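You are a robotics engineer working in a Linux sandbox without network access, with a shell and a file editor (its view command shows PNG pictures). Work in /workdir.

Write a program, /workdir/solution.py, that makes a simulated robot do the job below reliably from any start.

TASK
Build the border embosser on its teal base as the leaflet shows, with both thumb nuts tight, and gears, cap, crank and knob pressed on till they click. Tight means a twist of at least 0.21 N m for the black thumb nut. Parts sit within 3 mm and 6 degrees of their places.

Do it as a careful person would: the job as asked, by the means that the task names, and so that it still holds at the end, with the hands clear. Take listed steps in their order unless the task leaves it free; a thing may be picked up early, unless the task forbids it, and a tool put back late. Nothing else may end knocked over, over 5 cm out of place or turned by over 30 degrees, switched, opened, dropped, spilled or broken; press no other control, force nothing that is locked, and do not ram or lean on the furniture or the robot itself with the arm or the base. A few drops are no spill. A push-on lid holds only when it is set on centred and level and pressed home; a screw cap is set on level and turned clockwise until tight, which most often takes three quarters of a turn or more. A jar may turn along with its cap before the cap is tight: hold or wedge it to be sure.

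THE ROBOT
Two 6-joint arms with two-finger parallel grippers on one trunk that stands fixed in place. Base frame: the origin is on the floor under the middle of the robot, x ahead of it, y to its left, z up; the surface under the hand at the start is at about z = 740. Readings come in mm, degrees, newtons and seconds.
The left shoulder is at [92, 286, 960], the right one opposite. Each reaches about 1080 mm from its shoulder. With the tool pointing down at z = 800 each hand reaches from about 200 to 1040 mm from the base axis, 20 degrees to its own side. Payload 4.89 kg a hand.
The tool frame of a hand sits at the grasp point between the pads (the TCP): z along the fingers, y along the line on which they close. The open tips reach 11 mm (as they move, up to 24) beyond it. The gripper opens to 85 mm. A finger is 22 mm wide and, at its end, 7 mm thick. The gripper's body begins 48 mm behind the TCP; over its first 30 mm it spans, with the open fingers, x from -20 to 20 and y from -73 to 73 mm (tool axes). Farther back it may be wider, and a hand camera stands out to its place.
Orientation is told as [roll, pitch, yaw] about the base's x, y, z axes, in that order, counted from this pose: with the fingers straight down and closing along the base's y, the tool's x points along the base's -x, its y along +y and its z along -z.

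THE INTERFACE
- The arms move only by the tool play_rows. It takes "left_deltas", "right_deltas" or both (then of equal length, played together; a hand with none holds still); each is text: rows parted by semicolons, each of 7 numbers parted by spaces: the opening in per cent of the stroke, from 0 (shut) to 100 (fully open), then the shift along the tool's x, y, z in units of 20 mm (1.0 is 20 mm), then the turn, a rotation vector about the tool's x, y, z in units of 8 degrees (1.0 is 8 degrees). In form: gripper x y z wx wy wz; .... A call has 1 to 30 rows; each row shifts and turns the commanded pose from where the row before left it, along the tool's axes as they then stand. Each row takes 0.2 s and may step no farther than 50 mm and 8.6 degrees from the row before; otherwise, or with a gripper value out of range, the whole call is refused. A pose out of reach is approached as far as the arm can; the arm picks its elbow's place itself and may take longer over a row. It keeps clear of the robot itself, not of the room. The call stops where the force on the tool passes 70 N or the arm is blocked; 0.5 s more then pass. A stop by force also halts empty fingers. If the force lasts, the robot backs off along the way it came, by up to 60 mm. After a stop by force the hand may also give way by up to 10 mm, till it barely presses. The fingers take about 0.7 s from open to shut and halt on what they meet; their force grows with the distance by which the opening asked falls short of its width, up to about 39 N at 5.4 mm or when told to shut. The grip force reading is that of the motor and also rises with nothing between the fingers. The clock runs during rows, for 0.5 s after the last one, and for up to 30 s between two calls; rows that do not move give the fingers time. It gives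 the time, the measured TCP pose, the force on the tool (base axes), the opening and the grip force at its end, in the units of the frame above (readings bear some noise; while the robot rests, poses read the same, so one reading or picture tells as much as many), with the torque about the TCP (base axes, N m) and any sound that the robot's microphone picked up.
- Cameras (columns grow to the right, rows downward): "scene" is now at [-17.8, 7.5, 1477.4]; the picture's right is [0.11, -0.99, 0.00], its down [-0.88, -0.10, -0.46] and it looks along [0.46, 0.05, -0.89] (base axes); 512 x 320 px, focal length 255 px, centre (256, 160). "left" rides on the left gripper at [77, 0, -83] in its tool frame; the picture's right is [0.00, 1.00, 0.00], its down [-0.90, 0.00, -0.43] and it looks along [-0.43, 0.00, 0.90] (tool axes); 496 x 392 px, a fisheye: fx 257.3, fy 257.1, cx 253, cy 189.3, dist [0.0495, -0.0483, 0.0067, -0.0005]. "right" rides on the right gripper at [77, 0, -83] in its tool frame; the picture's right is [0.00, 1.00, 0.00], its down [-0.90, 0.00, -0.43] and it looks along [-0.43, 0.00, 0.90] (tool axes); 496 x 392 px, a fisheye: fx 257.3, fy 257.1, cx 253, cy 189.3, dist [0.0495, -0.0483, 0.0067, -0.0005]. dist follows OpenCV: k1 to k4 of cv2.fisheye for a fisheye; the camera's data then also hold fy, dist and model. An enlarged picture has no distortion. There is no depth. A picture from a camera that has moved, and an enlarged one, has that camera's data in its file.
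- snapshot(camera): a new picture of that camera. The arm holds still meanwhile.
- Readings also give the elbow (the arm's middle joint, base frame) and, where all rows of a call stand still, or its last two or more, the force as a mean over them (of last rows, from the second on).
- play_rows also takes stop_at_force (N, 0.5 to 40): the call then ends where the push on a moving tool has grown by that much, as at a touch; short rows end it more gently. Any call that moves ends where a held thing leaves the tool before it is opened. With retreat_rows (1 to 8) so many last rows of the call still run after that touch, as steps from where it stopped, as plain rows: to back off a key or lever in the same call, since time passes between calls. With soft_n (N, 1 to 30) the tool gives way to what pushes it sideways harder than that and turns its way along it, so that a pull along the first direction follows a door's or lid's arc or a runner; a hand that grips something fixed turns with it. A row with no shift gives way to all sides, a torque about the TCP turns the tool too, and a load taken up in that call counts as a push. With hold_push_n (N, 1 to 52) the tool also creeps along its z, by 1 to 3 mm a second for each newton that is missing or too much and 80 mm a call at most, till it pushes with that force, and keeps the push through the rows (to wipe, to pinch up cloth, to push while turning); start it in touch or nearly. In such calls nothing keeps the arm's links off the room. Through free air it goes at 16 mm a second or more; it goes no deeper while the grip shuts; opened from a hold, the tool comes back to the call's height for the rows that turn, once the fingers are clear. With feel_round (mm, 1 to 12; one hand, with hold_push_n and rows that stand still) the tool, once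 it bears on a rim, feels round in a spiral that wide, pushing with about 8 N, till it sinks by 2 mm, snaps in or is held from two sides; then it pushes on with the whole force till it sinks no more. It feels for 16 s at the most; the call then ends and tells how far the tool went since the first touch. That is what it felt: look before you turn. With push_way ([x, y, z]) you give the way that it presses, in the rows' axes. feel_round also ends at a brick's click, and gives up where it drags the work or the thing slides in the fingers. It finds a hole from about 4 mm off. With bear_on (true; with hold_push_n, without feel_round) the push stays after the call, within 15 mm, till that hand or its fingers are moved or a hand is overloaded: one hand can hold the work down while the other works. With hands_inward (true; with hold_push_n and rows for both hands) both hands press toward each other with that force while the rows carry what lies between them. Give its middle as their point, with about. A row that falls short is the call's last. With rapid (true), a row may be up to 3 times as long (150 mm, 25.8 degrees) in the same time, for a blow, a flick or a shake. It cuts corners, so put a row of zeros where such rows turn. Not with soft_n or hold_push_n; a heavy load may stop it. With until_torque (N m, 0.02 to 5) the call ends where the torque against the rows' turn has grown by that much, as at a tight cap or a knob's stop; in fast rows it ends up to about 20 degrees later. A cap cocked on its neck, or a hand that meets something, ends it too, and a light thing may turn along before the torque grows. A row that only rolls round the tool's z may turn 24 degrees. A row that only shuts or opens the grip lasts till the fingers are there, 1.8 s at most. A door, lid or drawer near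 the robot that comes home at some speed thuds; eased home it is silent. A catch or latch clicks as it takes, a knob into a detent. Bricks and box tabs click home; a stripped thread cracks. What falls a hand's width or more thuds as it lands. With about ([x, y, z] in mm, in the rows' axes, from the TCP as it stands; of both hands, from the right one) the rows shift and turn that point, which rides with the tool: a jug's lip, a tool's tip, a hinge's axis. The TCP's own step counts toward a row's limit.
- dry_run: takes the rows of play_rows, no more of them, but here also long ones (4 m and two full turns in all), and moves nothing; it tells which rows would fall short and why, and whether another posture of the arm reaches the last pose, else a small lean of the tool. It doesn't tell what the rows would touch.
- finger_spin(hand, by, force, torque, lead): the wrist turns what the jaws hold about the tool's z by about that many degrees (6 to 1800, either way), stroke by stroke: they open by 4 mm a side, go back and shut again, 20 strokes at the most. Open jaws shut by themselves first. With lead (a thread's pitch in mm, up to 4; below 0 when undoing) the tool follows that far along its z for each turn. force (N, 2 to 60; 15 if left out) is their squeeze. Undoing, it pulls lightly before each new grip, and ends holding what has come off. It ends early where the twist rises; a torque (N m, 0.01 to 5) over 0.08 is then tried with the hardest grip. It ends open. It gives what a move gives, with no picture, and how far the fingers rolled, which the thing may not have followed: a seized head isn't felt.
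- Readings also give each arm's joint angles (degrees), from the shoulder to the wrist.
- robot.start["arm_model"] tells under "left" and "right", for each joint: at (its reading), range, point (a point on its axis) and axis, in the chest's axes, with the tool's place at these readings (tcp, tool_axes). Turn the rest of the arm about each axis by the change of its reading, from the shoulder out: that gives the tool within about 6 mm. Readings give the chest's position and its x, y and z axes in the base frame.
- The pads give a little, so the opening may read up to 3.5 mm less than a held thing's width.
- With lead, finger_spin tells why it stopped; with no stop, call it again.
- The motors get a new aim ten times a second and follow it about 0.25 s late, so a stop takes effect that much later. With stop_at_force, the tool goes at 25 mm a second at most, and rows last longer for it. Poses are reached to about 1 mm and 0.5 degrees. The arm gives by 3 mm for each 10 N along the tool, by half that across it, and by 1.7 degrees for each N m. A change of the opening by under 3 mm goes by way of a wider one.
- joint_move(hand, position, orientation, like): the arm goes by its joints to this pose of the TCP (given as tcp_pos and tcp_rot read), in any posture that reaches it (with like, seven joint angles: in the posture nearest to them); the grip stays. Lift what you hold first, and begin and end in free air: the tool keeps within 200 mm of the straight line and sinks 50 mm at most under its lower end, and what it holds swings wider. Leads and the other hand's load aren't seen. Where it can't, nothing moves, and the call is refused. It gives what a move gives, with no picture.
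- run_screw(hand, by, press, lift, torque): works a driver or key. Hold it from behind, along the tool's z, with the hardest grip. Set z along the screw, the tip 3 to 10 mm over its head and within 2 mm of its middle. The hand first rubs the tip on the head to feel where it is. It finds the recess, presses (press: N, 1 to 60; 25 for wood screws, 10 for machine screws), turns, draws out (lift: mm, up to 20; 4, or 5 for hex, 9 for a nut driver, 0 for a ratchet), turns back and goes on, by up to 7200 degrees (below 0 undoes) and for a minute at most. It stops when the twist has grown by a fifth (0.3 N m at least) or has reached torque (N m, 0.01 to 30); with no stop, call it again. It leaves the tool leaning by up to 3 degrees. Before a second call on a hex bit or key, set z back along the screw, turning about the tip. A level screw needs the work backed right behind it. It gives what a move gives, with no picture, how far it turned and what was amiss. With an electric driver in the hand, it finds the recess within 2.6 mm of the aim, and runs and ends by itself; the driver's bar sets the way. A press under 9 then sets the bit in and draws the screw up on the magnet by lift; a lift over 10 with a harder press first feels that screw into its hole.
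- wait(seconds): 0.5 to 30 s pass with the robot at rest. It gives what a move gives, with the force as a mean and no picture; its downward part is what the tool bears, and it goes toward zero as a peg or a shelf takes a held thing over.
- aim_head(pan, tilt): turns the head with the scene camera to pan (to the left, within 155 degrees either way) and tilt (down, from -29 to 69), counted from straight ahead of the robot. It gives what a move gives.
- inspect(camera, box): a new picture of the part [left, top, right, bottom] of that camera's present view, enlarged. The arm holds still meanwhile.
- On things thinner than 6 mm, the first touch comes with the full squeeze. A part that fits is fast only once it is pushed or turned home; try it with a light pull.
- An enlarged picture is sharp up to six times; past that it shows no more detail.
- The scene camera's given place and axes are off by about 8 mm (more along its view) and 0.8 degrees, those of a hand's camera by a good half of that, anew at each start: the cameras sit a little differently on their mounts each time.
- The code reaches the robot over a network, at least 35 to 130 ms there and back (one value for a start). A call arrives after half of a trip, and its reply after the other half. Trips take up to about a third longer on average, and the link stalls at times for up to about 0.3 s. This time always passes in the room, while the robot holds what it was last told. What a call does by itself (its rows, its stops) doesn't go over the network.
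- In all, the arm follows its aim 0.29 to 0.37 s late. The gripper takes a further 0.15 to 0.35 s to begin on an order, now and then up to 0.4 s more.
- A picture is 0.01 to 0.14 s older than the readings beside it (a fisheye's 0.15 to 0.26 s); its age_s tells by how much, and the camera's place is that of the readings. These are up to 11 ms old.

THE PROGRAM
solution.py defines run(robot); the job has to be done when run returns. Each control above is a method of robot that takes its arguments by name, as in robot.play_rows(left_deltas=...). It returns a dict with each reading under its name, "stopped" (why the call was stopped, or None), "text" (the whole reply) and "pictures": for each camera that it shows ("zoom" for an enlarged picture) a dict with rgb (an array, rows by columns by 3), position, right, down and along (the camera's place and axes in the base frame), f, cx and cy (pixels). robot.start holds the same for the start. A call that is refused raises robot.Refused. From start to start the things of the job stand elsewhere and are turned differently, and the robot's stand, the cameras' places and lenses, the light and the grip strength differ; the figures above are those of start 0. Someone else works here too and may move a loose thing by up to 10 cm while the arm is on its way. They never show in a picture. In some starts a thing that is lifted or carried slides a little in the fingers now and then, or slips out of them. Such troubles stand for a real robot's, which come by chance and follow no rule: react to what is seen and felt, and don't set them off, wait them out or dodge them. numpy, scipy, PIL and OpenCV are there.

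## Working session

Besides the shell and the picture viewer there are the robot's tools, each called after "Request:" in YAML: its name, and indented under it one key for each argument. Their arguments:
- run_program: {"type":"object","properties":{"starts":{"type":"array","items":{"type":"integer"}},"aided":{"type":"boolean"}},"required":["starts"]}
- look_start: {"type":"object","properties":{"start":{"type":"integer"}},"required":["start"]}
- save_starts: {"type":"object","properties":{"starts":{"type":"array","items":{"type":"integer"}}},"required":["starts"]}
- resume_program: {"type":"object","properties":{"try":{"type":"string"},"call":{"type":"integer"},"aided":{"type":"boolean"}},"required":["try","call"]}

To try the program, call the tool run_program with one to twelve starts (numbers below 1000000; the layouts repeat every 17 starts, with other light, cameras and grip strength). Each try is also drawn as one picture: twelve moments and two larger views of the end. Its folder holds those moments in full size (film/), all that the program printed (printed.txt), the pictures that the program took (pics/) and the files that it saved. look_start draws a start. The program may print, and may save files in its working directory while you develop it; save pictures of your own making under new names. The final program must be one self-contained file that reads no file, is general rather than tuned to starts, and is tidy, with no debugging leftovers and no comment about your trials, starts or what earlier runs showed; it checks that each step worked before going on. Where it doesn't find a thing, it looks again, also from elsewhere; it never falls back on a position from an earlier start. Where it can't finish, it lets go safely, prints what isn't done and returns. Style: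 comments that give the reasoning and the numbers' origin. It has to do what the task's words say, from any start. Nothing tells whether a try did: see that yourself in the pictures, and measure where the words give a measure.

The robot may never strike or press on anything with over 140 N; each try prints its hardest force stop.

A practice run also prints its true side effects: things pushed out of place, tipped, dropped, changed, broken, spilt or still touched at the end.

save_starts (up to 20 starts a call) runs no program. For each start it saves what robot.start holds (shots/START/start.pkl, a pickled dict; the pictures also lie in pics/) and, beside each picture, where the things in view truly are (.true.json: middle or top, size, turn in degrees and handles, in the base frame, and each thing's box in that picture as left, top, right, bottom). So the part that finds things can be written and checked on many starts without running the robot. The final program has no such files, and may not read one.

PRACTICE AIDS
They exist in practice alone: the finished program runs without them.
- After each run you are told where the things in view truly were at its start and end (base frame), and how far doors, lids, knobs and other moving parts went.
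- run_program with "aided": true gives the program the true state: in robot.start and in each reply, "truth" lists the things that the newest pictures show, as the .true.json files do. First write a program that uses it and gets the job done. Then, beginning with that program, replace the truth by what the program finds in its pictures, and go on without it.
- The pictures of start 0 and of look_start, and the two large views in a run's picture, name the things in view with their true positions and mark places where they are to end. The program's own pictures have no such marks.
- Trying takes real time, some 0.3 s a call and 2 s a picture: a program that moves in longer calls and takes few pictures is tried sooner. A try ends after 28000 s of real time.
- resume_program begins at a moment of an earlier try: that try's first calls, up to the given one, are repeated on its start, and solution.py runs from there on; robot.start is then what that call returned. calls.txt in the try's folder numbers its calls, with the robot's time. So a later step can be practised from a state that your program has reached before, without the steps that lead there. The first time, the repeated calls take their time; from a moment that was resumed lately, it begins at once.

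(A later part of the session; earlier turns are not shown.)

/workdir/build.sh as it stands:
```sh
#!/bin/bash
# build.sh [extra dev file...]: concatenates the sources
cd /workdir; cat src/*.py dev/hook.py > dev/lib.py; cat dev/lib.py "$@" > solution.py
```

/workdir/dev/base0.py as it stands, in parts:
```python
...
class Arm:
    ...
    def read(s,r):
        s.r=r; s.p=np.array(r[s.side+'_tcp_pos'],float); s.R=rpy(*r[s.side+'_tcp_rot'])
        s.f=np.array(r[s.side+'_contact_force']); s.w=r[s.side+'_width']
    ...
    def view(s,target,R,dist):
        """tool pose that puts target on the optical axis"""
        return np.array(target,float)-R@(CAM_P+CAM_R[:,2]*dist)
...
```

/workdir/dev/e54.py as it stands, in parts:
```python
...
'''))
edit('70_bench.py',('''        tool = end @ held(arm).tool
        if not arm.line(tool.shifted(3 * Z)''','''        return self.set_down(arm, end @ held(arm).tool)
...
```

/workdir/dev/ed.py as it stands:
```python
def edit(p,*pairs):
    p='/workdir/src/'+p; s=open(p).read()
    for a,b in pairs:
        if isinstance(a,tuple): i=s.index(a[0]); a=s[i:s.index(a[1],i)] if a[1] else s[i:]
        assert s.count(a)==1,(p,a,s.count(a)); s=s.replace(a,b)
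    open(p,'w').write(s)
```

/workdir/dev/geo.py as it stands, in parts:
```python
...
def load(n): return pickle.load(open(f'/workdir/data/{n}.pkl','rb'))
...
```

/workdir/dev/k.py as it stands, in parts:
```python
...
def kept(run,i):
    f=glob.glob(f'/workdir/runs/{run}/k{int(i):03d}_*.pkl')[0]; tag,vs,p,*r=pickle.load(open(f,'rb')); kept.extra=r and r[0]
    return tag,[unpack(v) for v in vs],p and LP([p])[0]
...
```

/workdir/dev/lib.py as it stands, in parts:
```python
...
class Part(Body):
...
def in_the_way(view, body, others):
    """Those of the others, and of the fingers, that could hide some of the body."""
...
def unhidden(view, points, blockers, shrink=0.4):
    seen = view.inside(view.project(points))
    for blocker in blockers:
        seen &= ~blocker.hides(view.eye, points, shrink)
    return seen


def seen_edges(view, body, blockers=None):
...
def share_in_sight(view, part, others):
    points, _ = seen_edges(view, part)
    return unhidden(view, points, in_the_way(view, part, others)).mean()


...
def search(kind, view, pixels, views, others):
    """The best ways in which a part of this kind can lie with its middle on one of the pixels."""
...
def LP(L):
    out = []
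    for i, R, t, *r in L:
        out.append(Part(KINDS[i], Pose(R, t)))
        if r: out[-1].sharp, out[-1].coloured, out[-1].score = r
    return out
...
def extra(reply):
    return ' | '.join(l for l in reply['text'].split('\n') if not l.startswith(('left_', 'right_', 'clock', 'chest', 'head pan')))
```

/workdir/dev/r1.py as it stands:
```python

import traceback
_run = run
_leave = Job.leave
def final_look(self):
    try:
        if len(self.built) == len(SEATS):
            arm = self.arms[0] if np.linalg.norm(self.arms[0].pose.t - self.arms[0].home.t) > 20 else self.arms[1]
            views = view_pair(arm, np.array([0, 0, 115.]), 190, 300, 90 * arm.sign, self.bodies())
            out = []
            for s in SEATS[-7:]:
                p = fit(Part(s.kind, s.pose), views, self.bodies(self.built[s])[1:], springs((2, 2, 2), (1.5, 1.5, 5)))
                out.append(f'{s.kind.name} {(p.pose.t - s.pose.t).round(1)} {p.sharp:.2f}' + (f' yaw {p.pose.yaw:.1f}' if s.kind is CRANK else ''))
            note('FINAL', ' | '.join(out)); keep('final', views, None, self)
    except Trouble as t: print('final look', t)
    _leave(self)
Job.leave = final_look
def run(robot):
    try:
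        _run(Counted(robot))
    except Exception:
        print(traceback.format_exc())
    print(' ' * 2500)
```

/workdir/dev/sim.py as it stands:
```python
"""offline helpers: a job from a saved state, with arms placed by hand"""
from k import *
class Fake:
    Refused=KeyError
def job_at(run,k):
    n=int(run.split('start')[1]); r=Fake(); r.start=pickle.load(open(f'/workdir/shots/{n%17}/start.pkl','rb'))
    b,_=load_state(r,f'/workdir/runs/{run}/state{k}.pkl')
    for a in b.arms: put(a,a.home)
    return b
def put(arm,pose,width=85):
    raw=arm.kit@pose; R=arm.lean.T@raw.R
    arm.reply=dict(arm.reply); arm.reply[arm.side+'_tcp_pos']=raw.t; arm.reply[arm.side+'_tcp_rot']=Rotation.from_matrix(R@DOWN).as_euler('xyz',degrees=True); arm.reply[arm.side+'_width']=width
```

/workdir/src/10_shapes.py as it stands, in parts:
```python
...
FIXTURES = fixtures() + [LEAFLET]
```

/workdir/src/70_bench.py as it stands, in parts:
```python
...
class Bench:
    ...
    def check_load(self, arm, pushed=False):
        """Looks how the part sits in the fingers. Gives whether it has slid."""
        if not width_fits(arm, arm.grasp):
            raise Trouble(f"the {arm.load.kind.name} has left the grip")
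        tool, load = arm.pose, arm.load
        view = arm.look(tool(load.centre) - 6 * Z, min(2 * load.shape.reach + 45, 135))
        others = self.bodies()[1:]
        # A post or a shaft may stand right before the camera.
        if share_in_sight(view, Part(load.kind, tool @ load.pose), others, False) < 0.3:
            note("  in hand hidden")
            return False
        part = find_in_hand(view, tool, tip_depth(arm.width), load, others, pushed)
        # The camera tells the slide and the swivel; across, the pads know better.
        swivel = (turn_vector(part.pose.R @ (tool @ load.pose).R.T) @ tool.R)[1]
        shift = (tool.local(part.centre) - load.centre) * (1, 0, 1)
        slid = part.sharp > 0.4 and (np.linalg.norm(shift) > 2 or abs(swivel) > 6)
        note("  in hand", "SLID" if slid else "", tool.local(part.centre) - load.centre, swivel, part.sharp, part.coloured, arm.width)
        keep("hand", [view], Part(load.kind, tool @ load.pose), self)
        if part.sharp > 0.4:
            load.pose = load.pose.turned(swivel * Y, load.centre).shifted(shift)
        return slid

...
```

```bash
cd /workdir; export OMP_NUM_THREADS=1; cat > dev/e1.py <<'EOF'
from ed import edit
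edit('70_bench.py',
 ('''        if share_in_sight(view, Part(load.kind, tool @ load.pose), others, False) < 0.3:
''','''        edges, _ = seen_edges(view, Part(load.kind, tool @ load.pose), view.blockers)
        if unhidden(view, edges, others).sum() <= 0.4 * len(edges):
'''))
EOF
cd dev; python e1.py; cd ..; ./build.sh dev/r1.py; cd dev; cat > t64.py <<'EOF'
from sim import *
import re
for d in sorted(glob.glob('/workdir/runs/027_*')+glob.glob('/workdir/runs/024_*')):
    run=d.split('/')[-1]; log=open(d+'/printed.txt').read()
    for f in sorted(glob.glob(d+'/k*_hand.pkl')):
        i=int(f.split('/k')[-1][:3]); tag,vs,p=kept(run,i); v=vs[0]; others=FIXTURES[1:]+LP(kept.extra['loose'])+LP(kept.extra['built'])
        e,_=seen_edges(v,p,v.blockers); s=unhidden(v,e,in_the_way(v,p,others)).mean()
        if s<0.75: print(run[-3:],i,p.kind.name,len(e),round(s,2),re.search(rf'k{i-1} +in hand(.*)',log)[1][:70])
EOF
python t64.py
```

```text
111 36 black roller 177 0.64   [-0.09 -0.05 -0.02] -0.14 0.81 0.88 7.7
114 22 guide 209 0.55   [-0.31 -0.57 -0.31] -0.26 0.9 0.78 12.1
119 12 bush 85 0.72   [-0.25 -0.29 -0.23] -0.1 0.88 0.73 20.0
117 12 bush 98 0.36  SLID [ -0.11   0.87 -11.72] 51.47 0.6 0.16 20.7
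117 23 bush 98 0.46   [-0.17  0.05 -0.13] -0.02 0.82 0.57 20.8
121 37 black roller 183 0.66   [-0.18 -0.58  0.02] -0.09 0.87 0.81 7.9
122 18 bush 99 0.55   [-0.18  0.2  -0.18] -0.01 0.91 0.57 20.8
123 12 bush 86 0.41   [0.19 0.32 0.14] 0.01 0.67 0.47 20.1
131 12 bush 98 0.28  SLID [ -1.18  -0.46 -11.79] 45.8 0.78 0.0 20.8
131 22 bush 98 0.26  SLID [ -0.84  -0.49 -11.09] 46.2 0.74 0.06 20.8
131 32 bush 98 0.26  SLID [ -1.02  -0.83 -13.31] 45.7 0.83 0.0 20.5
131 42 bush 98 0.22  SLID [-0.01 -0.84 -4.29] -0.0 0.94 0.0 20.9
131 52 bush 91 0.33   [0.   0.47 0.48] 0.04 0.84 0.54 20.2
```

```bash
cd /workdir; sed -i 's/<= 0.4 \* len(edges)/<= 0.5 * len(edges)/' src/70_bench.py; cat > final.sh <<'EOF'
#!/bin/bash
# final.sh [out]: the sources without the development lines
cd /workdir; cat src/*.py | grep -v '^ *\(note\|keep\|save_state\)(' | python -c "
import sys; sys.stdout.write(sys.stdin.read().rstrip() + '\n')" > ${1:-solution.py}
EOF
chmod +x final.sh; ./final.sh tmp/final.py; python -m py_compile tmp/final.py; wc tmp/final.py; cat dev/lint.py | head -30; python dev/lint.py tmp/final.py x; awk 'length>100{print NR": "$0}' tmp/final.py
```

```text
  2668  16644 130560 tmp/final.py
import ast,sys,builtins,symtable
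src=open(sys.argv[1]).read(); T=symtable.symtable(src,'s','exec')
top={s.get_name() for s in T.get_symbols() if s.is_assigned() or s.is_imported() or s.is_namespace()}|set(dir(builtins))
used=set()
def walk(t):
    for s in t.get_symbols():
        if s.is_referenced() and (s.is_global() or t is T):
            used.add(s.get_name())
            if s.get_name() not in top: print('undefined',s.get_name(),'in',t.get_name())
        if t.get_type()=='function' and s.is_local() and not s.is_referenced() and not s.is_free() and not s.get_name().startswith(('_','.')) and s.get_name()!='self' and len(sys.argv)>2 and not any(s.get_name() in [x.get_name() for x in c.get_symbols()] for c in t.get_children()): print('unused local',s.get_name(),'in',t.get_name())
    for c in t.get_children(): walk(c)
walk(T)
if len(sys.argv)>2:
    print('unused',sorted(top-set(dir(builtins))-used))
    A=ast.parse(src); attrs={n.attr for n in ast.walk(A) if isinstance(n,ast.Attribute) and isinstance(n.ctx,ast.Load)}
    print('unused methods',[f.name for c in ast.walk(A) if isinstance(c,ast.ClassDef) for f in c.body if isinstance(f,ast.FunctionDef) and f.name not in attrs and f.name[0]!='_'])
    print('unused attrs',{n.attr for n in ast.walk(A) if isinstance(n,ast.Attribute) and isinstance(n.ctx,ast.Store)}-attrs)
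unused local step in outline_samples
unused local colour in __init__
unused local x0 in __init__
unused local y0 in __init__
unused local x1 in __init__
unused local y1 in __init__
unused local k in genexpr
unused local picture in given_axes
unused local thin in edge_distance
unused local angle in edge_distance
unused local shrink in hides
unused local views in search
unused local others in search
unused local labels in blobs
unused local pale in find_parts
unused local side in hand_balls
unused local y in hand_balls
unused local z in hand_balls
unused local grip in rows
unused local robot in head_view
unused local target in view_pair
unused local size in view_pair
unused local distance in view_pair
unused local yaw in view_pair
unused local bodies in view_pair
unused local R in alike
unused local play in first_costs
unused local widths in first_costs
unused local group in hand_costs
unused local way in hand_costs
unused local turns in ease
unused local spins in rest_poses
unused local yaws in rest_poses
unused local leaning in best_rest
unused local drop in ends
unused local without in bodies
unused local missing in update
unused local yaw in patch_views
unused local rest in plan_aside
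unused local choosy in plan_for
unused local body in neighbours
unused local hover in sight
unused local view in sight
unused local others in sight
unused local stiffness in sight
unused local tool in wiggle
unused local seat in wiggle
unused local angle in wiggle
unused local way in wiggle
unused local axis in wiggle
unused local seat in fit_over_seat
unused local views in fit_over_seat
unused local others in fit_over_seat
unused local stiffness in fit_over_seat
unused ['KINDS', 'run']
unused methods []
unused attrs set()
342:                   [(0.7, 3.8), (13.7, 15.3), (57.6, 15.3), (58, 3.87), (length - 1.1, 3.8)], "steel")
374:     [(10, r, 0, side * y) for r, y in ((6.17, SHAFT_Y), (4.54, POST_Y)) for side in (1, -1)], "teal"),
396:     (0, 86, 180), (25, 60, 110), [round_grip(21.9, 25, 31), round_grip(17.8, 1, 17), end_grip(34.6, 5)])
522:             outline = outline_samples(rectangle(*(BOARD + grow * np.array([-1, 1, -1, 1])), z), 5)[0]
714:         total += (support - MISSING_EDGE) @ edge_lengths(view, body, points, tangents).astype(np.float32)
717:         evidence = looked_up(view.speaks_for(colour), view.project(points[colours == colour]) / 2, shifts / 2)
755:     part.sharp, part.coloured, part.distinct = found / length, (faces > -0.5).mean(), (faces > 0.4).mean()
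776:         weights = 0.25 / scales ** 2 / (1 + ((misses - rows @ step) / (leniency * scales)) ** 2) ** 2
886:                       views, others) for guess in shortlist(guesses) for level in levels_near(guess)]
892:     labels, count = ndimage.label(ndimage.binary_opening(view.speaks_for("teal") > 0.5, iterations=2))
930:             totals = sum(agreement(view, guess, view.project(spot + moves) - view.project(spot), 1.3)
934:     return [part for part in found if not any(part.overlaps(p) for p in others if p not in FIXTURES)]
952:     coloured = np.maximum.reduce([view.speaks_for(c) for c in ("bronze", "yellow", "red", "black", "white")])
975:         pixels = pixels[(pixels // 2 % round(1.6 / size + 0.01) == 0).all(1)] if size < 1.2 else pixels
1021:         part.score = agreement(view, part, np.zeros((1, 2)), 1.0, view.blockers)[0] * (top < tip - 1)
1097:         balls += [(x, side * (half + 3.5), tip - z, 3.5) for x in (-4, 4) for z in (6, 12, 19, 26, 33)]
1276:                 self.clicked = "pop" not in line and (self.clicked or "snap" in line or "click" in line)
1312:             stopped = self.call("play_rows", **self.rows(path[first:first + 30]), **options)["stopped"]
1401:         yield [raised(start, z - 80), upright(start, z), hub, upright(goal, z), raised(goal, z - 80)]
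1450:     for route in itertools.chain(routes(arm, goal), random_routes(arm, goal, leg) if thorough else []):
1470:     start, path = arm.pose, next((path for path in paths if not path or arm.would_follow(path)), None)
1521:     shift = shifts[edge_support(view, points[~hidden], tangents[~hidden], shifts, 4.0).sum(1).argmax()]
1541:             seen = unhidden(view, points + Z, view.blockers + [b for b in bodies if b not in LEVELS])
1575:         wood.append(view.rgb[::4, ::4][within(spots, BOARD, 8) & ~within(spots, (-170, 75, -115, 115))])
1694:                 key = (width, angle, *way, *np.round(grasp.tool.t / (0.1 * kind.shape.reach + 0.5 if angle % 180 else 1)))
1737:         tips = np.stack([np.stack([x + 0 * widths, side * (widths / 2 + play + 3.5), tip_depth(widths) - 4], 1)
1760:     costs[live] += np.where(ok.reshape(-1, 3).all(1), 0.4 * (roll[::3] / 120) ** 2 + over / 300, np.inf)
1766:     for group, least, weight in ((LEVELS, 0.5, 0.2), ([b for b in bodies if b not in LEVELS], 0.8, 2.5)):
1771:                            for way, opening in ((open_way, width + 2 * play), (shut_way, width))], 0)
1814:             take = hand_costs(arm, [p @ grasp.tool for p in starts], taking[k], grasp.width, play, bodies, 20)
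1816:                 cost = grasp.cost + take.min() + best_end(arm, grasp, ends, bodies, rise, giving[k])[1]
1875:     spots = np.array([(x, arm.sign * y, 0.0) for x in range(-150, 51, 20) for y in range(60, 421, 20)])
1877:     spots = spots[(within(spots, BOARD, 30) | ~within(spots, BOARD, -45)) & ~within(spots, BASE, -45)]
1949:         return part.sharp > 0.55 and np.linalg.norm(part.pose.t - self.pose.t) < 2.2 and part.pose.tilt < 4
1953:         return [g for g in grasps(self.kind) if g.slant <= self.slant and self.width in (None, g.width)]
1976:     Seat("yellow gear", YELLOW_GEAR, (0, RIGHT, 95.5), [BLACK_TOP - 95.5], width=17.6, top=(21, 10)),
2024:         found = known + find_parts(self.needed, leading, views, known + list(self.built.values()), guesses)
2084:             self.look_at(part.centre, 2 * part.shape.reach + 80, 260, self.bodies(), part, arm, yaw + by)
2120:                 part.kind, rest, free_spots(arm, part.centre, self.bodies(part))), self.bodies(part))
2147:         seen = fit(part, [view], self.bodies(part)[1:], springs((0.8, 0.8, 0.2), (0.5, 0.5, 2)), (1.8, 1.2, 0.8, 0.6))
2166:         arm.load = Part(part.kind, grasp.tool.inverse().shifted(-tool.local(arm.pose.t) * (1, 0, 1)))
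2351:                 turns, stiffness = [a * Z for a in range(-24, 25, 3)], springs((0.5, 0.5, 0.5), (0.4, 0.4, 10))
2403:             stopped = arm.line(Pose(tool.R, (at[0], at[1], tool.t[2] + z)), step=step, stop_at_force=force)
2480:         reply = arm.call("finger_spin", hand=arm.side, by=by, lead=np.sign(by) * THREAD_PITCH, **options)
2529:             wide = self.views_of(seat.pose.t * Z + 10 * Z, 220, 330, self.bodies() + [UNKNOWN_PARTS])
2621:                     self.set_down(arm, arm.pose.shifted((ground(part.centre) - part.lowest + 2) * Z))
```

```bash
cd /workdir; sed -n 1,150p src/10_shapes.py; cat src/20_view.py; sed -n '1,28p;62,128p' src/30_fit.py
```

```text
# ---------------------------------------------------------------------------------------------
# Shapes. The dimensions are those of the kit, measured in close views from several sides.
# ---------------------------------------------------------------------------------------------

def line_samples(a, b, step):
    """Points and tangents along a line; the ends are left out, for corners are blurred."""
    a, b = np.asarray(a, float), np.asarray(b, float)
    n = max(2, round(np.linalg.norm(b - a) / step))
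    return a + (b - a) * ((np.arange(n) + 0.5) / n)[:, None], np.tile(unit(b - a), (n, 1))


def ring_samples(x, y, z, r, step):
    n = max(10, round(2 * np.pi * r / step))
    a = np.arange(n) * 2 * np.pi / n
    return (np.stack([x + r * np.cos(a), y + r * np.sin(a), z + 0 * a], 1),
            np.stack([-np.sin(a), np.cos(a), 0 * a], 1))


def outline_samples(corners, step):
    return joined([line_samples(a, b, step) for a, b in zip(corners, corners[1:] + corners[:1])])


def rectangle(x0, x1, y0, y1, z):
    return [(x0, y0, z), (x1, y0, z), (x1, y1, z), (x0, y1, z)]


def joined(samples):
    return tuple(np.concatenate(part) for part in zip(*samples))


def cone(z0, z1, r0, r1=None, x=0.0, y=0.0, colour=None, outline=True):
    return dict(round=True, lo=(x, y, z0), hi=(x, y, z1), r0=r0, r1=r0 if r1 is None else r1,
                colour=colour, outline=outline)


def box(x0, x1, y0, y1, z0, z1, colour=None, outline=True):
    return dict(round=False, lo=(x0, y0, z0), hi=(x1, y1, z1), r0=0, r1=0,
                colour=colour, outline=outline)


class Shape:
    """A union of boxes and of cones along z, with the edges that a camera can see on it.

    rings: round creases, as z, radius and, if they are off the axis, x and y.
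    bulge: a rounded rim, as z and radius of the ring that is its middle, and its own radius.
    """

    def __init__(self, solids, rings=(), colour=None, step=1.6, bulge=None):
        self.solids, self.step, self.bulge = solids, step, bulge
        self.round = np.array([s["round"] for s in solids])
        lo, hi = (np.array([s[k] for s in solids], float) for k in ("lo", "hi"))
        self.mid, self.half = (lo + hi) / 2, (hi - lo) / 2
        self.r = np.array([(s["r0"] + s["r1"]) / 2 for s in solids])
        self.colours = [s["colour"] or colour for s in solids]
        edges, hull = [], []
        for ring in rings:
            z, r, x, y = (*ring, 0, 0)[:4]
            edges.append(ring_samples(x, y, z, r, step))
        for s in solids:
            (x0, y0, z0), (x1, y1, z1) = s["lo"], s["hi"]
            if s["round"]:
                hull += [ring_samples(x0, y0, z, r, r / 4)[0]
                         for z, r in ((z0, s["r0"]), (z1, s["r1"]))]
                continue
            faces = [rectangle(x0, x1, y0, y1, z) for z in (z0, z1)]
            hull += faces
            if s["outline"]:
                edges += [outline_samples(face, step) for face in faces]
                edges += [line_samples(a, b, step) for a, b in zip(*faces)]
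        self.fixed_edges = joined(edges) if edges else (np.zeros((0, 3)), np.zeros((0, 3)))
        self.hull = np.concatenate(hull)
        self.centre = (self.hull.min(0) + self.hull.max(0)) / 2
        self.reach = np.linalg.norm(self.hull - self.centre, axis=1).max()
        self.height = self.hull[:, 2].max()
        self.cell = 1 + self.reach / 14
        self.core = np.concatenate([self.mid + share * self.half * Z for share in (-0.6, 0, 0.6)])

    @cached_property
    def skin(self):
        """Points on the outside, close enough that no peg passes between them."""
        return np.concatenate([self.hull, self.fixed_edges[0][::3]] + [
            self.edges(self.centre + 300 * way)[0][::3] for way in (X, Y, X + Y, X - Y)])

    def distance(self, points):
        """How far each point lies outside the shape (negative inside)."""
        d = np.abs(points[:, None] - self.mid) - self.half
        radial = np.hypot(d[..., 0], d[..., 1]) - self.r
        d[..., 0] = np.where(self.round, radial, d[..., 0])
        d[..., 1] = np.where(self.round, -1e3, d[..., 1])
        outside = np.sqrt((np.maximum(d, 0) ** 2).sum(2))
        return (outside + np.minimum(d.max(2), 0)).min(1)

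    def hits(self, eye, points, shrink=0.0):
        """For each solid, where the ray from eye through each point enters it, as a share of
        the way to that point; infinite where it misses."""
        way = (points - eye)[:, None]
        way = np.where(np.abs(way) < 1e-9, 1e-9, way)
        start, half = eye - self.mid, self.half - shrink
        a, b = (-half - start) / way, (half - start) / way
        near, far = np.minimum(a, b), np.maximum(a, b)
        square = (way[..., :2] ** 2).sum(2)
        closest = -(way[..., :2] * start[:, :2]).sum(2) / square
        spread = closest ** 2 - ((start[:, :2] ** 2).sum(1) - (self.r - shrink) ** 2) / square
        root = np.sqrt(np.maximum(spread, 0))
        enter = np.maximum(np.where(self.round, closest - root, near[..., :2].max(2)), near[..., 2])
        leave = np.minimum(np.where(self.round, closest + root, far[..., :2].min(2)), far[..., 2])
        return np.where((enter < leave) & (leave > 0), enter, np.inf)

    def hides(self, eye, points, shrink=0.4):
        return self.hits(eye, points, shrink).min(1) < 1

    def edges(self, eye):
        """The creases and the outlines of round sides that are seen from eye."""
        found = [self.fixed_edges]
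        for s in self.solids:
            if not (s["round"] and s["outline"]):
                continue
            (x, y, z0), z1, r0, r1 = s["lo"], s["hi"][2], s["r0"], s["r1"]
            r_at_eye = r0 + (r1 - r0) * (eye[2] - z0) / (z1 - z0)
            cosine = r_at_eye / max(np.hypot(eye[0] - x, eye[1] - y), 1e-6)
            if abs(cosine) >= 1:
                continue
            for side in (1, -1):
                a = np.arctan2(eye[1] - y, eye[0] - x) + side * np.arccos(cosine)
                c, n = np.cos(a), np.sin(a)
                found.append(line_samples((x + r0 * c, y + r0 * n, z0),
                                          (x + r1 * c, y + r1 * n, z1), self.step))
        if self.bulge:
            z, r, rim = self.bulge
            ring, tangents = ring_samples(0, 0, z, r, self.step * r / (r + rim))
            out = np.cross(tangents, Z)
            # The outline runs where the rim's normal is square to the line of sight.
            across, up = ((eye - ring) * out).sum(1), eye[2] - z
            for side in (1, -1):
                a = np.arctan2(up, across) + side * np.arccos(rim / np.hypot(across, up).clip(rim))
                points = ring + rim * (np.cos(a)[:, None] * out + np.sin(a)[:, None] * Z)
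                outer = (np.cos(a) > 0) & (np.sin(a) > -0.4)
                found.append((points[outer], tangents[outer]))
        points, tangents = joined(found)
        seen = ~self.hides(eye, points)
        return points[seen], tangents[seen]


BOARD_TOP, BASE_TOP = 11.0, 27.0
BOARD = (-185.0, 75.0, -320.0, 320.0)
TABLE = (-244.0, 555.0, -650.0, 650.0)
BASE = (-60.0, 48.0, -90.0, 90.0)
SHELF_X, SHELF_Z = 275.0, 630.0  # the front and the underside of the shelf on the far wall
BRIDGE_START = Pose(t=(-130, 0, 19))  # on its two rests on the board
SHAFT_Y, POST_Y, SLOT_X = 16.0, 70.0, 33.0
# ---------------------------------------------------------------------------------------------
# Pictures
# ---------------------------------------------------------------------------------------------

def given_axes(picture):
    u, _, vt = np.linalg.svd(np.array([picture[k] for k in ("right", "down", "along")], float).T)
    return u @ vt


# The ranges of log(red / green), log(green / blue) and log(brightness) that each material shows
# in light and shade, once the wooden board is scaled to WOOD. Steel mirrors what is round it.
# "Lit" is for faces that look up: white is then brighter than steel or the table, and bronze
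# and brass may mirror the lamp and turn as pale as the wood.
WOOD = np.array([196, 167, 125])
COLOURS = {"bronze": ((0.3, 0.33, 3.0), (0.6, 0.75, 5.2)),
           "lit bronze": ((0.14, 0.28, 3.0), (0.6, 0.75, 5.6)),
           "orange": ((0.42, 0.45, 3.3), (0.7, 0.95, 5.2)),
           "yellow": ((0.08, 0.5, 3.3), (0.25, 1.4, 5.4)),
           "brass": ((0.12, 0.5, 3.8), (0.36, 1.2, 5.4)),
           "lit brass": ((0.06, 0.28, 3.8), (0.36, 1.2, 5.6)),
           "red": ((0.55, -0.05, 3.3), (1.4, 0.3, 5.2)),
           "black": ((-0.05, -0.05, 2.0), (0.1, 0.12, 4.45)),
           "white": ((0.0, 0.03, 4.6), (0.1, 0.18, 5.8)),
           "lit white": ((0.0, 0.03, 5.18), (0.1, 0.18, 5.8)),
           "steel": ((-0.08, -0.03, 3.8), (0.2, 0.36, 5.8)),
           "teal": ((-0.7, 0.05, 3.5), (-0.25, 0.17, 5.3)),
           "wood": ((0.11, 0.2, 4.3), (0.2, 0.36, 5.5))}


def within(points, area, margin=0):
    x, y = points[..., 0], points[..., 1]
    return ((x > area[0] + margin) & (x < area[1] - margin)
            & (y > area[2] + margin) & (y < area[3] - margin))


def ground(points):
    """The height of the table, the board or the base under each point."""
    return np.where(within(points, BASE), BASE_TOP, np.where(within(points, BOARD), BOARD_TOP, 0))


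class View:
    """A picture without distortion, with its camera's pose."""

    def __init__(self, picture, pose, gain=1.0, blockers=()):
        self.rgb = np.ascontiguousarray(picture["rgb"])
        self.pose, self.f, self.gain = pose, picture["f"], gain
        self.centre = np.array([picture["cx"], picture["cy"]], float)
        self.size = np.array(self.rgb.shape[1::-1])
        self.blockers = list(blockers)
        self.tone = cv2.GaussianBlur((self.rgb * gain).astype(np.float32), (0, 0), 0.7)
        self.evidence = {}

    @property
    def eye(self):
        return self.pose.t

    def project(self, points):
        q = self.pose.local(points)
        return q[..., :2] / np.maximum(q[..., 2:], 1e-3) * self.f + self.centre

    def rays(self, pixels):
        flat = (np.asarray(pixels, float) - self.centre) / self.f
        return np.concatenate([flat, np.ones_like(flat[..., :1])], -1) @ self.pose.R.T

    def on_level(self, pixels, z):
        rays = self.rays(pixels)
        return self.eye + rays * (z - self.eye[2]) / np.minimum(rays[..., 2:], -1e-6)

    def inside(self, pixels, margin=2):
        return ((pixels >= margin) & (pixels <= self.size - 1 - margin)).all(-1)

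    def pixel_size(self, point):
        return self.pose.local(point)[2] / self.f

    def sample(self, image, pixels):
        pixels = pixels.astype(np.float32)
        return cv2.remap(image, pixels[..., 0], pixels[..., 1], cv2.INTER_LINEAR)

    def grid(self, step=1):
        return np.stack(np.meshgrid(*(np.arange(0, n, step) for n in self.size)), -1)

    @cached_property
    def hues(self):
        """Each second pixel's colour, in the terms of COLOURS."""
        r, g, b = np.moveaxis(np.log(self.tone[::2, ::2] + 10), -1, 0)
        # An overexposed channel is taken to be at least as bright as it would be on white.
        g = np.where(self.rgb[::2, ::2, 1] > 250, np.maximum(g, b + 0.08), g)
        r = np.where(self.rgb[::2, ::2, 0] > 250, np.maximum(r, g + 0.04), r)
        glaring = self.rgb[::2, ::2].min(-1) > 250
        return np.stack([r - g, g - b, (r + g + b) / 3 + 0.25 * glaring], -1)

    def fits(self, lo, hi, softness=(0.04, 0.05, 0.12)):
        """How well each second pixel fits a range of colours, from 0 to 1."""
        return np.exp(-0.5 * (((self.hues - np.clip(self.hues, lo, hi)) / softness) ** 2).sum(-1))

    @cached_property
    def over_table(self):
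        """Which of every second pixel show the table or what is on it, not the leaflet."""
        spots = self.on_level(self.grid(2), 0)
        return within(spots, TABLE, 2) & ~LEAFLET.hides(
            self.eye, spots.reshape(-1, 3), -4).reshape(spots.shape[:2])

    @cached_property
    def bare(self):
        """How well each second pixel fits what would be seen there without the loose parts."""
        on_base, on_board = (self.on_level(self.grid(2), z) for z in (BASE_TOP, BOARD_TOP))
        bare = [self.fits(*COLOURS["teal"]) * within(on_base, BASE, -12),
                self.fits(*COLOURS["wood"]) * within(on_board, BOARD, -8), ~self.over_table]
        table = self.over_table & ~within(on_board, BOARD, 1)
        if table.sum() > 300:
            # The table has whatever colour most of it shows here, or is darker in the shade.
            usual = np.median(self.hues[table], 0)
            bare.append(table * self.fits(usual - (0.015, 0.02, 1.2), usual + (0.015, 0.02, 0.2),
                                          (0.02, 0.02, 0.12)))
        return np.maximum.reduce(bare)

    @cached_property
    def board_rim(self):
        """The pixels of the board's edge and of the shadow beside it, which any long shape fits."""
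        rim = np.zeros(self.size[::-1], np.uint8)
        for grow, z, value in ((7, 0, 1), (-1.2, BOARD_TOP, 0)):
            outline = outline_samples(rectangle(*(BOARD + grow * np.array([-1, 1, -1, 1])), z), 5)[0]
            outline = outline[self.pose.local(outline)[:, 2] > 20]
            if len(outline):
                cv2.fillPoly(rim, [np.rint(self.project(outline)).astype(np.int32)], value)
        return rim > 0

    def speaks_for(self, colour):
        """Each second pixel's evidence, from -1 to 1, that a part of this material is there."""
        if colour not in self.evidence:
            fits = self.fits(*COLOURS[colour])
            self.evidence[colour] = (fits * (2 - self.bare) - 1.05).astype(np.float32)
        return self.evidence[colour]

    @cached_property
    def creases(self):
        """Where the picture has an edge, and the direction of its normal (0 to 180)."""
        slopes = np.stack([cv2.Sobel(self.tone, -1, *way) for way in ((1, 0), (0, 1))], -1)
        slopes *= 220 / (self.tone[..., None] + 30)
        strongest = (slopes ** 2).sum(-1).argmax(-1)[..., None, None]
        dx, dy = np.moveaxis(np.take_along_axis(slopes, strongest, 2)[:, :, 0], -1, 0)
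        # On this scale grain, the wood's figure and soft shadows stay under 35.
        thin = cv2.Canny(dx.astype(np.int16), dy.astype(np.int16), 35, 65, L2gradient=True) > 0
        return thin, (np.degrees(np.arctan2(dy, dx)) % 180).astype(np.uint8)

    @cached_property
    def edge_distance(self):
        """For eight directions, how far the nearest edge that runs that way is (quarter px)."""
        thin, angle = self.creases
        masks = [~(thin & (abs(wrap(angle - 22.5 * k, 180)) < 24)) for k in range(8)]
        return np.array([np.minimum(4 * cv2.distanceTransform(m.astype(np.uint8), cv2.DIST_L2, 3),
                                    255) for m in masks]).astype(np.uint8)

    def normals(self, points, tangents):
        along = unit(self.project(points + 0.01 * tangents) - self.project(points))
        return np.stack([along[:, 1], -along[:, 0]], 1)

    def find_edges(self, points, tangents, reach):
        """Looks across each expected edge, reach pixels to either side, for the real one.
        Gives where it is, its normal and its contrast (0 where there is none)."""
        pixels, normals = self.project(points), self.normals(points, tangents)
        steps = np.arange(-np.ceil(reach) - 1.5, np.ceil(reach) + 1.6, 0.5)
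        tones = self.sample(self.tone, pixels[:, None] + normals[:, None] * steps[:, None])
        change, steps = tones[:, 2:] - tones[:, :-2], steps[1:-1]
        slope = np.linalg.norm(change, axis=2)
        before, here, after = slope[:, :-2], slope[:, 1:-1], slope[:, 2:]
        # Contrast counts in per cent of the tone, so that black parts have their due weight.
        contrast = 100 * np.linalg.norm(change[:, 1:-1] / (tones[:, 2:-2] + 30), axis=2)
        peaks = np.where((here >= before) & (here > after), contrast, 0)
        best = (peaks / (peaks + 6) * np.exp(-0.5 * (steps[1:-1] / reach) ** 2)).argmax(1)
        a, b, c, contrast = (m[np.arange(len(best)), best] for m in (before, here, after, peaks))
        offset = steps[best + 1] + 0.25 * np.clip((a - c) / np.minimum(a - 2 * b + c, -1e-6), -1, 1)
        return (pixels + normals * offset[:, None], normals,
                contrast * self.inside(pixels, reach + 3))


def find_base(view, around, span, cell, yaws):
    """Where the teal base and the bridge in front of it lie on the wooden board: the best match
    of their plan with the picture laid flat. Gives the kit's pose and the match (0 to 1)."""
    steps = np.arange(-span, span + 1, cell)
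    flat = around + steps[:, None, None] * X + steps[None, :, None] * Y
    rgb = view.sample(view.rgb, view.project(flat)).astype(np.float32) + 1
    # Green against red is +0.35 on the teal, -0.15 on wood, about 0 on the table and on paper.
    teal = np.clip(np.log(rgb[..., 1] / rgb[..., 0]), -0.15, 0.3)
    steps = np.arange(-165, 166, cell)
    cells = steps[:, None, None] * X + steps[None, :, None] * Y
    best = (-1, None)
    for yaw in yaws:
        x, y, _ = np.moveaxis(cells @ turn(yaw * Z) + 45 * -X, -1, 0)
        plan = ((x > BASE[0]) & (x < BASE[1]) & (abs(y) < BASE[3])
                | (abs(x - BRIDGE_START.t[0]) < 19) & (abs(y) < 86))
        near = (x > -165) & (x < 68) & (abs(y) < 115)
        pattern = np.where(near, plan - plan[near].mean(), 0).astype(np.float32)
        match = cv2.filter2D(teal, -1, pattern, borderType=cv2.BORDER_CONSTANT)
        match /= 0.45 * pattern[plan].sum()
        at = np.unravel_index(match.argmax(), match.shape)
        if match[at] > best[0]:
            R = turn(yaw * Z)
            best = (match[at], Pose(R, flat[at] + R @ (45 * X) - BASE_TOP * Z))
    return best[1], best[0]


# ---------------------------------------------------------------------------------------------
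# Finding parts: shapes are laid over the pictures, and moved till edges and colours agree
# ---------------------------------------------------------------------------------------------

class Part(Body):
    def __init__(self, kind, pose):
        super().__init__(kind.shape, pose)
        self.kind = kind
        self.score = self.edge_score = self.sharp = self.coloured = self.distinct = 0.0

    @property
    def lowest(self):
        return self.pose(self.shape.hull)[:, 2].min()

    def overlaps(self, other, depth=3):
        if np.linalg.norm(self.centre - other.centre) > self.shape.reach + other.shape.reach:
            return False
        return any(a.shape.distance(a.pose.local(b.pose(b.shape.core))).min() < 1 - depth / 2
                   for a, b in ((self, other), (other, self)))


class Silhouette(Body):
    """Hides all that falls on it in a picture, in front or behind, for that is explained."""

    def hides(self, eye, points, shrink=None):
        return super().hides(eye, 2 * points - eye, -0.8)


    lo, hi = np.maximum(corners.min(0), -view.size), np.minimum(corners.max(0), 2 * view.size)
    pixels = np.stack(np.meshgrid(*map(np.arange, lo + step / 2, hi, (step, step))), -1)
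    rays = view.rays(pixels.reshape(-1, 2))
    depths = body.shape.hits(body.pose.local(view.eye), body.pose.local(view.eye + rays), 0.6)
    hit = np.isfinite(depths.min(1))
    points = view.eye + rays[hit] * depths[hit].min(1, keepdims=True)
    colours = np.array(body.shape.colours)[depths[hit].argmin(1)]
    own = body.kind.colour
    # Close to the camera, the hand keeps the light off.
    if f"lit {own}" in COLOURS and np.linalg.norm(body.centre - view.eye) > 175:
        up = body.shape.distance(body.pose.local(points + 2 * Z)) > 1
        colours = np.where(up & (colours == own), f"lit {own}", colours)
    if blockers is not None:
        seen = unhidden(view, points, blockers)
        points, colours = points[seen], colours[seen]
    return points, colours, cell ** 2


# A millimetre of edge that is found counts as much as this many square millimetres of colour.
AREA_PER_EDGE = 6.0
# An edge of the shape that is not in the picture counts against it by this share.
MISSING_EDGE = 0.35


def edge_lengths(view, body, points, tangents):
    return body.shape.step * np.linalg.norm(np.cross(tangents, unit(points - view.eye)), axis=1)


def looked_up(image, pixels, shifts, layers=0):
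    """The image's values at the pixels, for each shift."""
    height, width = image.shape[-2:]
    at, by = (np.rint(p).astype(np.intp) @ (1, width) for p in (pixels, shifts))
    return image.take(at + layers * height * width + by[:, None], mode="clip")


def edge_support(view, points, tangents, shifts, tolerance):
    """For each shift and point, from 0 to 1: is there an edge that runs the same way?"""
    normals = view.normals(points, tangents)
    layers = np.rint(np.degrees(np.arctan2(normals[:, 1], normals[:, 0])) / 22.5).astype(int) % 8
    far = looked_up(view.edge_distance, view.project(points), shifts, layers)
    return cv2.LUT(far, np.exp(-0.5 * (np.arange(256, dtype=np.float32) / (4 * tolerance)) ** 2))


def agreement(view, body, shifts, tolerance, blockers=None):
    """How well the body agrees with the picture when moved across it by each shift (px)."""
    points, tangents = seen_edges(view, body, blockers)
    total = np.zeros(len(shifts))
    if len(points):
        support = edge_support(view, points, tangents, shifts,
                               float(max(tolerance / view.pixel_size(body.centre), 1.5)))
        total += (support - MISSING_EDGE) @ edge_lengths(view, body, points, tangents).astype(np.float32)
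    points, colours, area = seen_faces(view, body, blockers)
    for colour in set(colours):
        evidence = looked_up(view.speaks_for(colour), view.project(points[colours == colour]) / 2, shifts / 2)
        total += evidence.sum(1) * area / AREA_PER_EDGE
    return total


def square_of_shifts(reach, step):
    steps = np.arange(-(reach // step), reach // step + 1) * step
    return np.stack(np.meshgrid(steps, steps), -1).reshape(-1, 2)


def judge(part, views, others):
    """Sets the part's score, the share of its edges that are found (sharp), and the shares of
    its faces that have its colour (coloured) and differ from what is behind (distinct)."""
    scores, found, length, faces = [], 0, 1e-6, []
```

```bash
cd /workdir && ls && wc -l src/*.py dev/hook.py && cat build.sh final.sh && awk 'length>100{print FILENAME":"FNR": "$0}' src/*.py | grep -v 'note(\|keep('
```

```text
build.sh
data
dev
final.sh
mont.py
pics
runs
shots
solution.py
src
start0
tmp
    97 src/00_head.py
   202 src/10_shapes.py
   101 src/15_kinds.py
   202 src/20_view.py
   437 src/30_fit.py
   330 src/40_arm.py
   273 src/50_moves.py
   283 src/60_grasps.py
    60 src/65_seats.py
   354 src/70_bench.py
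   372 src/80_job.py
    43 dev/hook.py
  2754 total
#!/bin/bash
# build.sh [extra dev file...]: concatenates the sources
cd /workdir; cat src/*.py dev/hook.py > dev/lib.py; cat dev/lib.py "$@" > solution.py
#!/bin/bash
# final.sh [out]: the sources without the development lines
cd /workdir; cat src/*.py | grep -v '^ *\(note\|keep\|save_state\)(' | python -c "
import sys; sys.stdout.write(sys.stdin.read().rstrip() + '\n')" > ${1:-solution.py}
src/15_kinds.py:43:                   [(0.7, 3.8), (13.7, 15.3), (57.6, 15.3), (58, 3.87), (length - 1.1, 3.8)], "steel")
src/15_kinds.py:75:     [(10, r, 0, side * y) for r, y in ((6.17, SHAFT_Y), (4.54, POST_Y)) for side in (1, -1)], "teal"),
src/15_kinds.py:97:     (0, 86, 180), (25, 60, 110), [round_grip(21.9, 25, 31), round_grip(17.8, 1, 17), end_grip(34.6, 5)])
src/20_view.py:122:             outline = outline_samples(rectangle(*(BOARD + grow * np.array([-1, 1, -1, 1])), z), 5)[0]
src/30_fit.py:112:         total += (support - MISSING_EDGE) @ edge_lengths(view, body, points, tangents).astype(np.float32)
src/30_fit.py:115:         evidence = looked_up(view.speaks_for(colour), view.project(points[colours == colour]) / 2, shifts / 2)
src/30_fit.py:153:     part.sharp, part.coloured, part.distinct = found / length, (faces > -0.5).mean(), (faces > 0.4).mean()
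src/30_fit.py:174:         weights = 0.25 / scales ** 2 / (1 + ((misses - rows @ step) / (leniency * scales)) ** 2) ** 2
src/30_fit.py:284:                       views, others) for guess in shortlist(guesses) for level in levels_near(guess)]
src/30_fit.py:290:     labels, count = ndimage.label(ndimage.binary_opening(view.speaks_for("teal") > 0.5, iterations=2))
src/30_fit.py:328:             totals = sum(agreement(view, guess, view.project(spot + moves) - view.project(spot), 1.3)
src/30_fit.py:332:     return [part for part in found if not any(part.overlaps(p) for p in others if p not in FIXTURES)]
src/30_fit.py:350:     coloured = np.maximum.reduce([view.speaks_for(c) for c in ("bronze", "yellow", "red", "black", "white")])
src/30_fit.py:373:         pixels = pixels[(pixels // 2 % round(1.6 / size + 0.01) == 0).all(1)] if size < 1.2 else pixels
src/30_fit.py:419:         part.score = agreement(view, part, np.zeros((1, 2)), 1.0, view.blockers)[0] * (top < tip - 1)
src/40_arm.py:58:         balls += [(x, side * (half + 3.5), tip - z, 3.5) for x in (-4, 4) for z in (6, 12, 19, 26, 33)]
src/40_arm.py:237:                 self.clicked = "pop" not in line and (self.clicked or "snap" in line or "click" in line)
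src/40_arm.py:275:             stopped = self.call("play_rows", **self.rows(path[first:first + 30]), **options)["stopped"]
src/50_moves.py:34:         yield [raised(start, z - 80), upright(start, z), hub, upright(goal, z), raised(goal, z - 80)]
src/50_moves.py:83:     for route in itertools.chain(routes(arm, goal), random_routes(arm, goal, leg) if thorough else []):
src/50_moves.py:103:     start, path = arm.pose, next((path for path in paths if not path or arm.would_follow(path)), None)
src/50_moves.py:154:     shift = shifts[edge_support(view, points[~hidden], tangents[~hidden], shifts, 4.0).sum(1).argmax()]
src/50_moves.py:174:             seen = unhidden(view, points + Z, view.blockers + [b for b in bodies if b not in LEVELS])
src/50_moves.py:209:         wood.append(view.rgb[::4, ::4][within(spots, BOARD, 8) & ~within(spots, (-170, 75, -115, 115))])
src/60_grasps.py:56:                 key = (width, angle, *way, *np.round(grasp.tool.t / (0.1 * kind.shape.reach + 0.5 if angle % 180 else 1)))
src/60_grasps.py:99:         tips = np.stack([np.stack([x + 0 * widths, side * (widths / 2 + play + 3.5), tip_depth(widths) - 4], 1)
src/60_grasps.py:122:     costs[live] += np.where(ok.reshape(-1, 3).all(1), 0.4 * (roll[::3] / 120) ** 2 + over / 300, np.inf)
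src/60_grasps.py:128:     for group, least, weight in ((LEVELS, 0.5, 0.2), ([b for b in bodies if b not in LEVELS], 0.8, 2.5)):
src/60_grasps.py:133:                            for way, opening in ((open_way, width + 2 * play), (shut_way, width))], 0)
src/60_grasps.py:176:             take = hand_costs(arm, [p @ grasp.tool for p in starts], taking[k], grasp.width, play, bodies, 20)
src/60_grasps.py:178:                 cost = grasp.cost + take.min() + best_end(arm, grasp, ends, bodies, rise, giving[k])[1]
src/60_grasps.py:237:     spots = np.array([(x, arm.sign * y, 0.0) for x in range(-150, 51, 20) for y in range(60, 421, 20)])
src/60_grasps.py:239:     spots = spots[(within(spots, BOARD, 30) | ~within(spots, BOARD, -45)) & ~within(spots, BASE, -45)]
src/65_seats.py:28:         return part.sharp > 0.55 and np.linalg.norm(part.pose.t - self.pose.t) < 2.2 and part.pose.tilt < 4
src/65_seats.py:32:         return [g for g in grasps(self.kind) if g.slant <= self.slant and self.width in (None, g.width)]
src/65_seats.py:55:     Seat("yellow gear", YELLOW_GEAR, (0, RIGHT, 95.5), [BLACK_TOP - 95.5], width=17.6, top=(21, 10)),
src/70_bench.py:43:         found = known + find_parts(self.needed, leading, views, known + list(self.built.values()), guesses)
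src/70_bench.py:108:             self.look_at(part.centre, 2 * part.shape.reach + 80, 260, self.bodies(), part, arm, yaw + by)
src/70_bench.py:145:                 part.kind, rest, free_spots(arm, part.centre, self.bodies(part))), self.bodies(part))
src/70_bench.py:172:         seen = fit(part, [view], self.bodies(part)[1:], springs((0.8, 0.8, 0.2), (0.5, 0.5, 2)), (1.8, 1.2, 0.8, 0.6))
src/70_bench.py:195:         arm.load = Part(part.kind, grasp.tool.inverse().shifted(-tool.local(arm.pose.t) * (1, 0, 1)))
src/80_job.py:35:                 turns, stiffness = [a * Z for a in range(-24, 25, 3)], springs((0.5, 0.5, 0.5), (0.4, 0.4, 10))
src/80_job.py:90:             stopped = arm.line(Pose(tool.R, (at[0], at[1], tool.t[2] + z)), step=step, stop_at_force=force)
src/80_job.py:173:         reply = arm.call("finger_spin", hand=arm.side, by=by, lead=np.sign(by) * THREAD_PITCH, **options)
src/80_job.py:226:             wide = self.views_of(seat.pose.t * Z + 10 * Z, 220, 330, self.bodies() + [UNKNOWN_PARTS])
src/80_job.py:322:                     self.set_down(arm, arm.pose.shifted((ground(part.centre) - part.lowest + 2) * Z))
```

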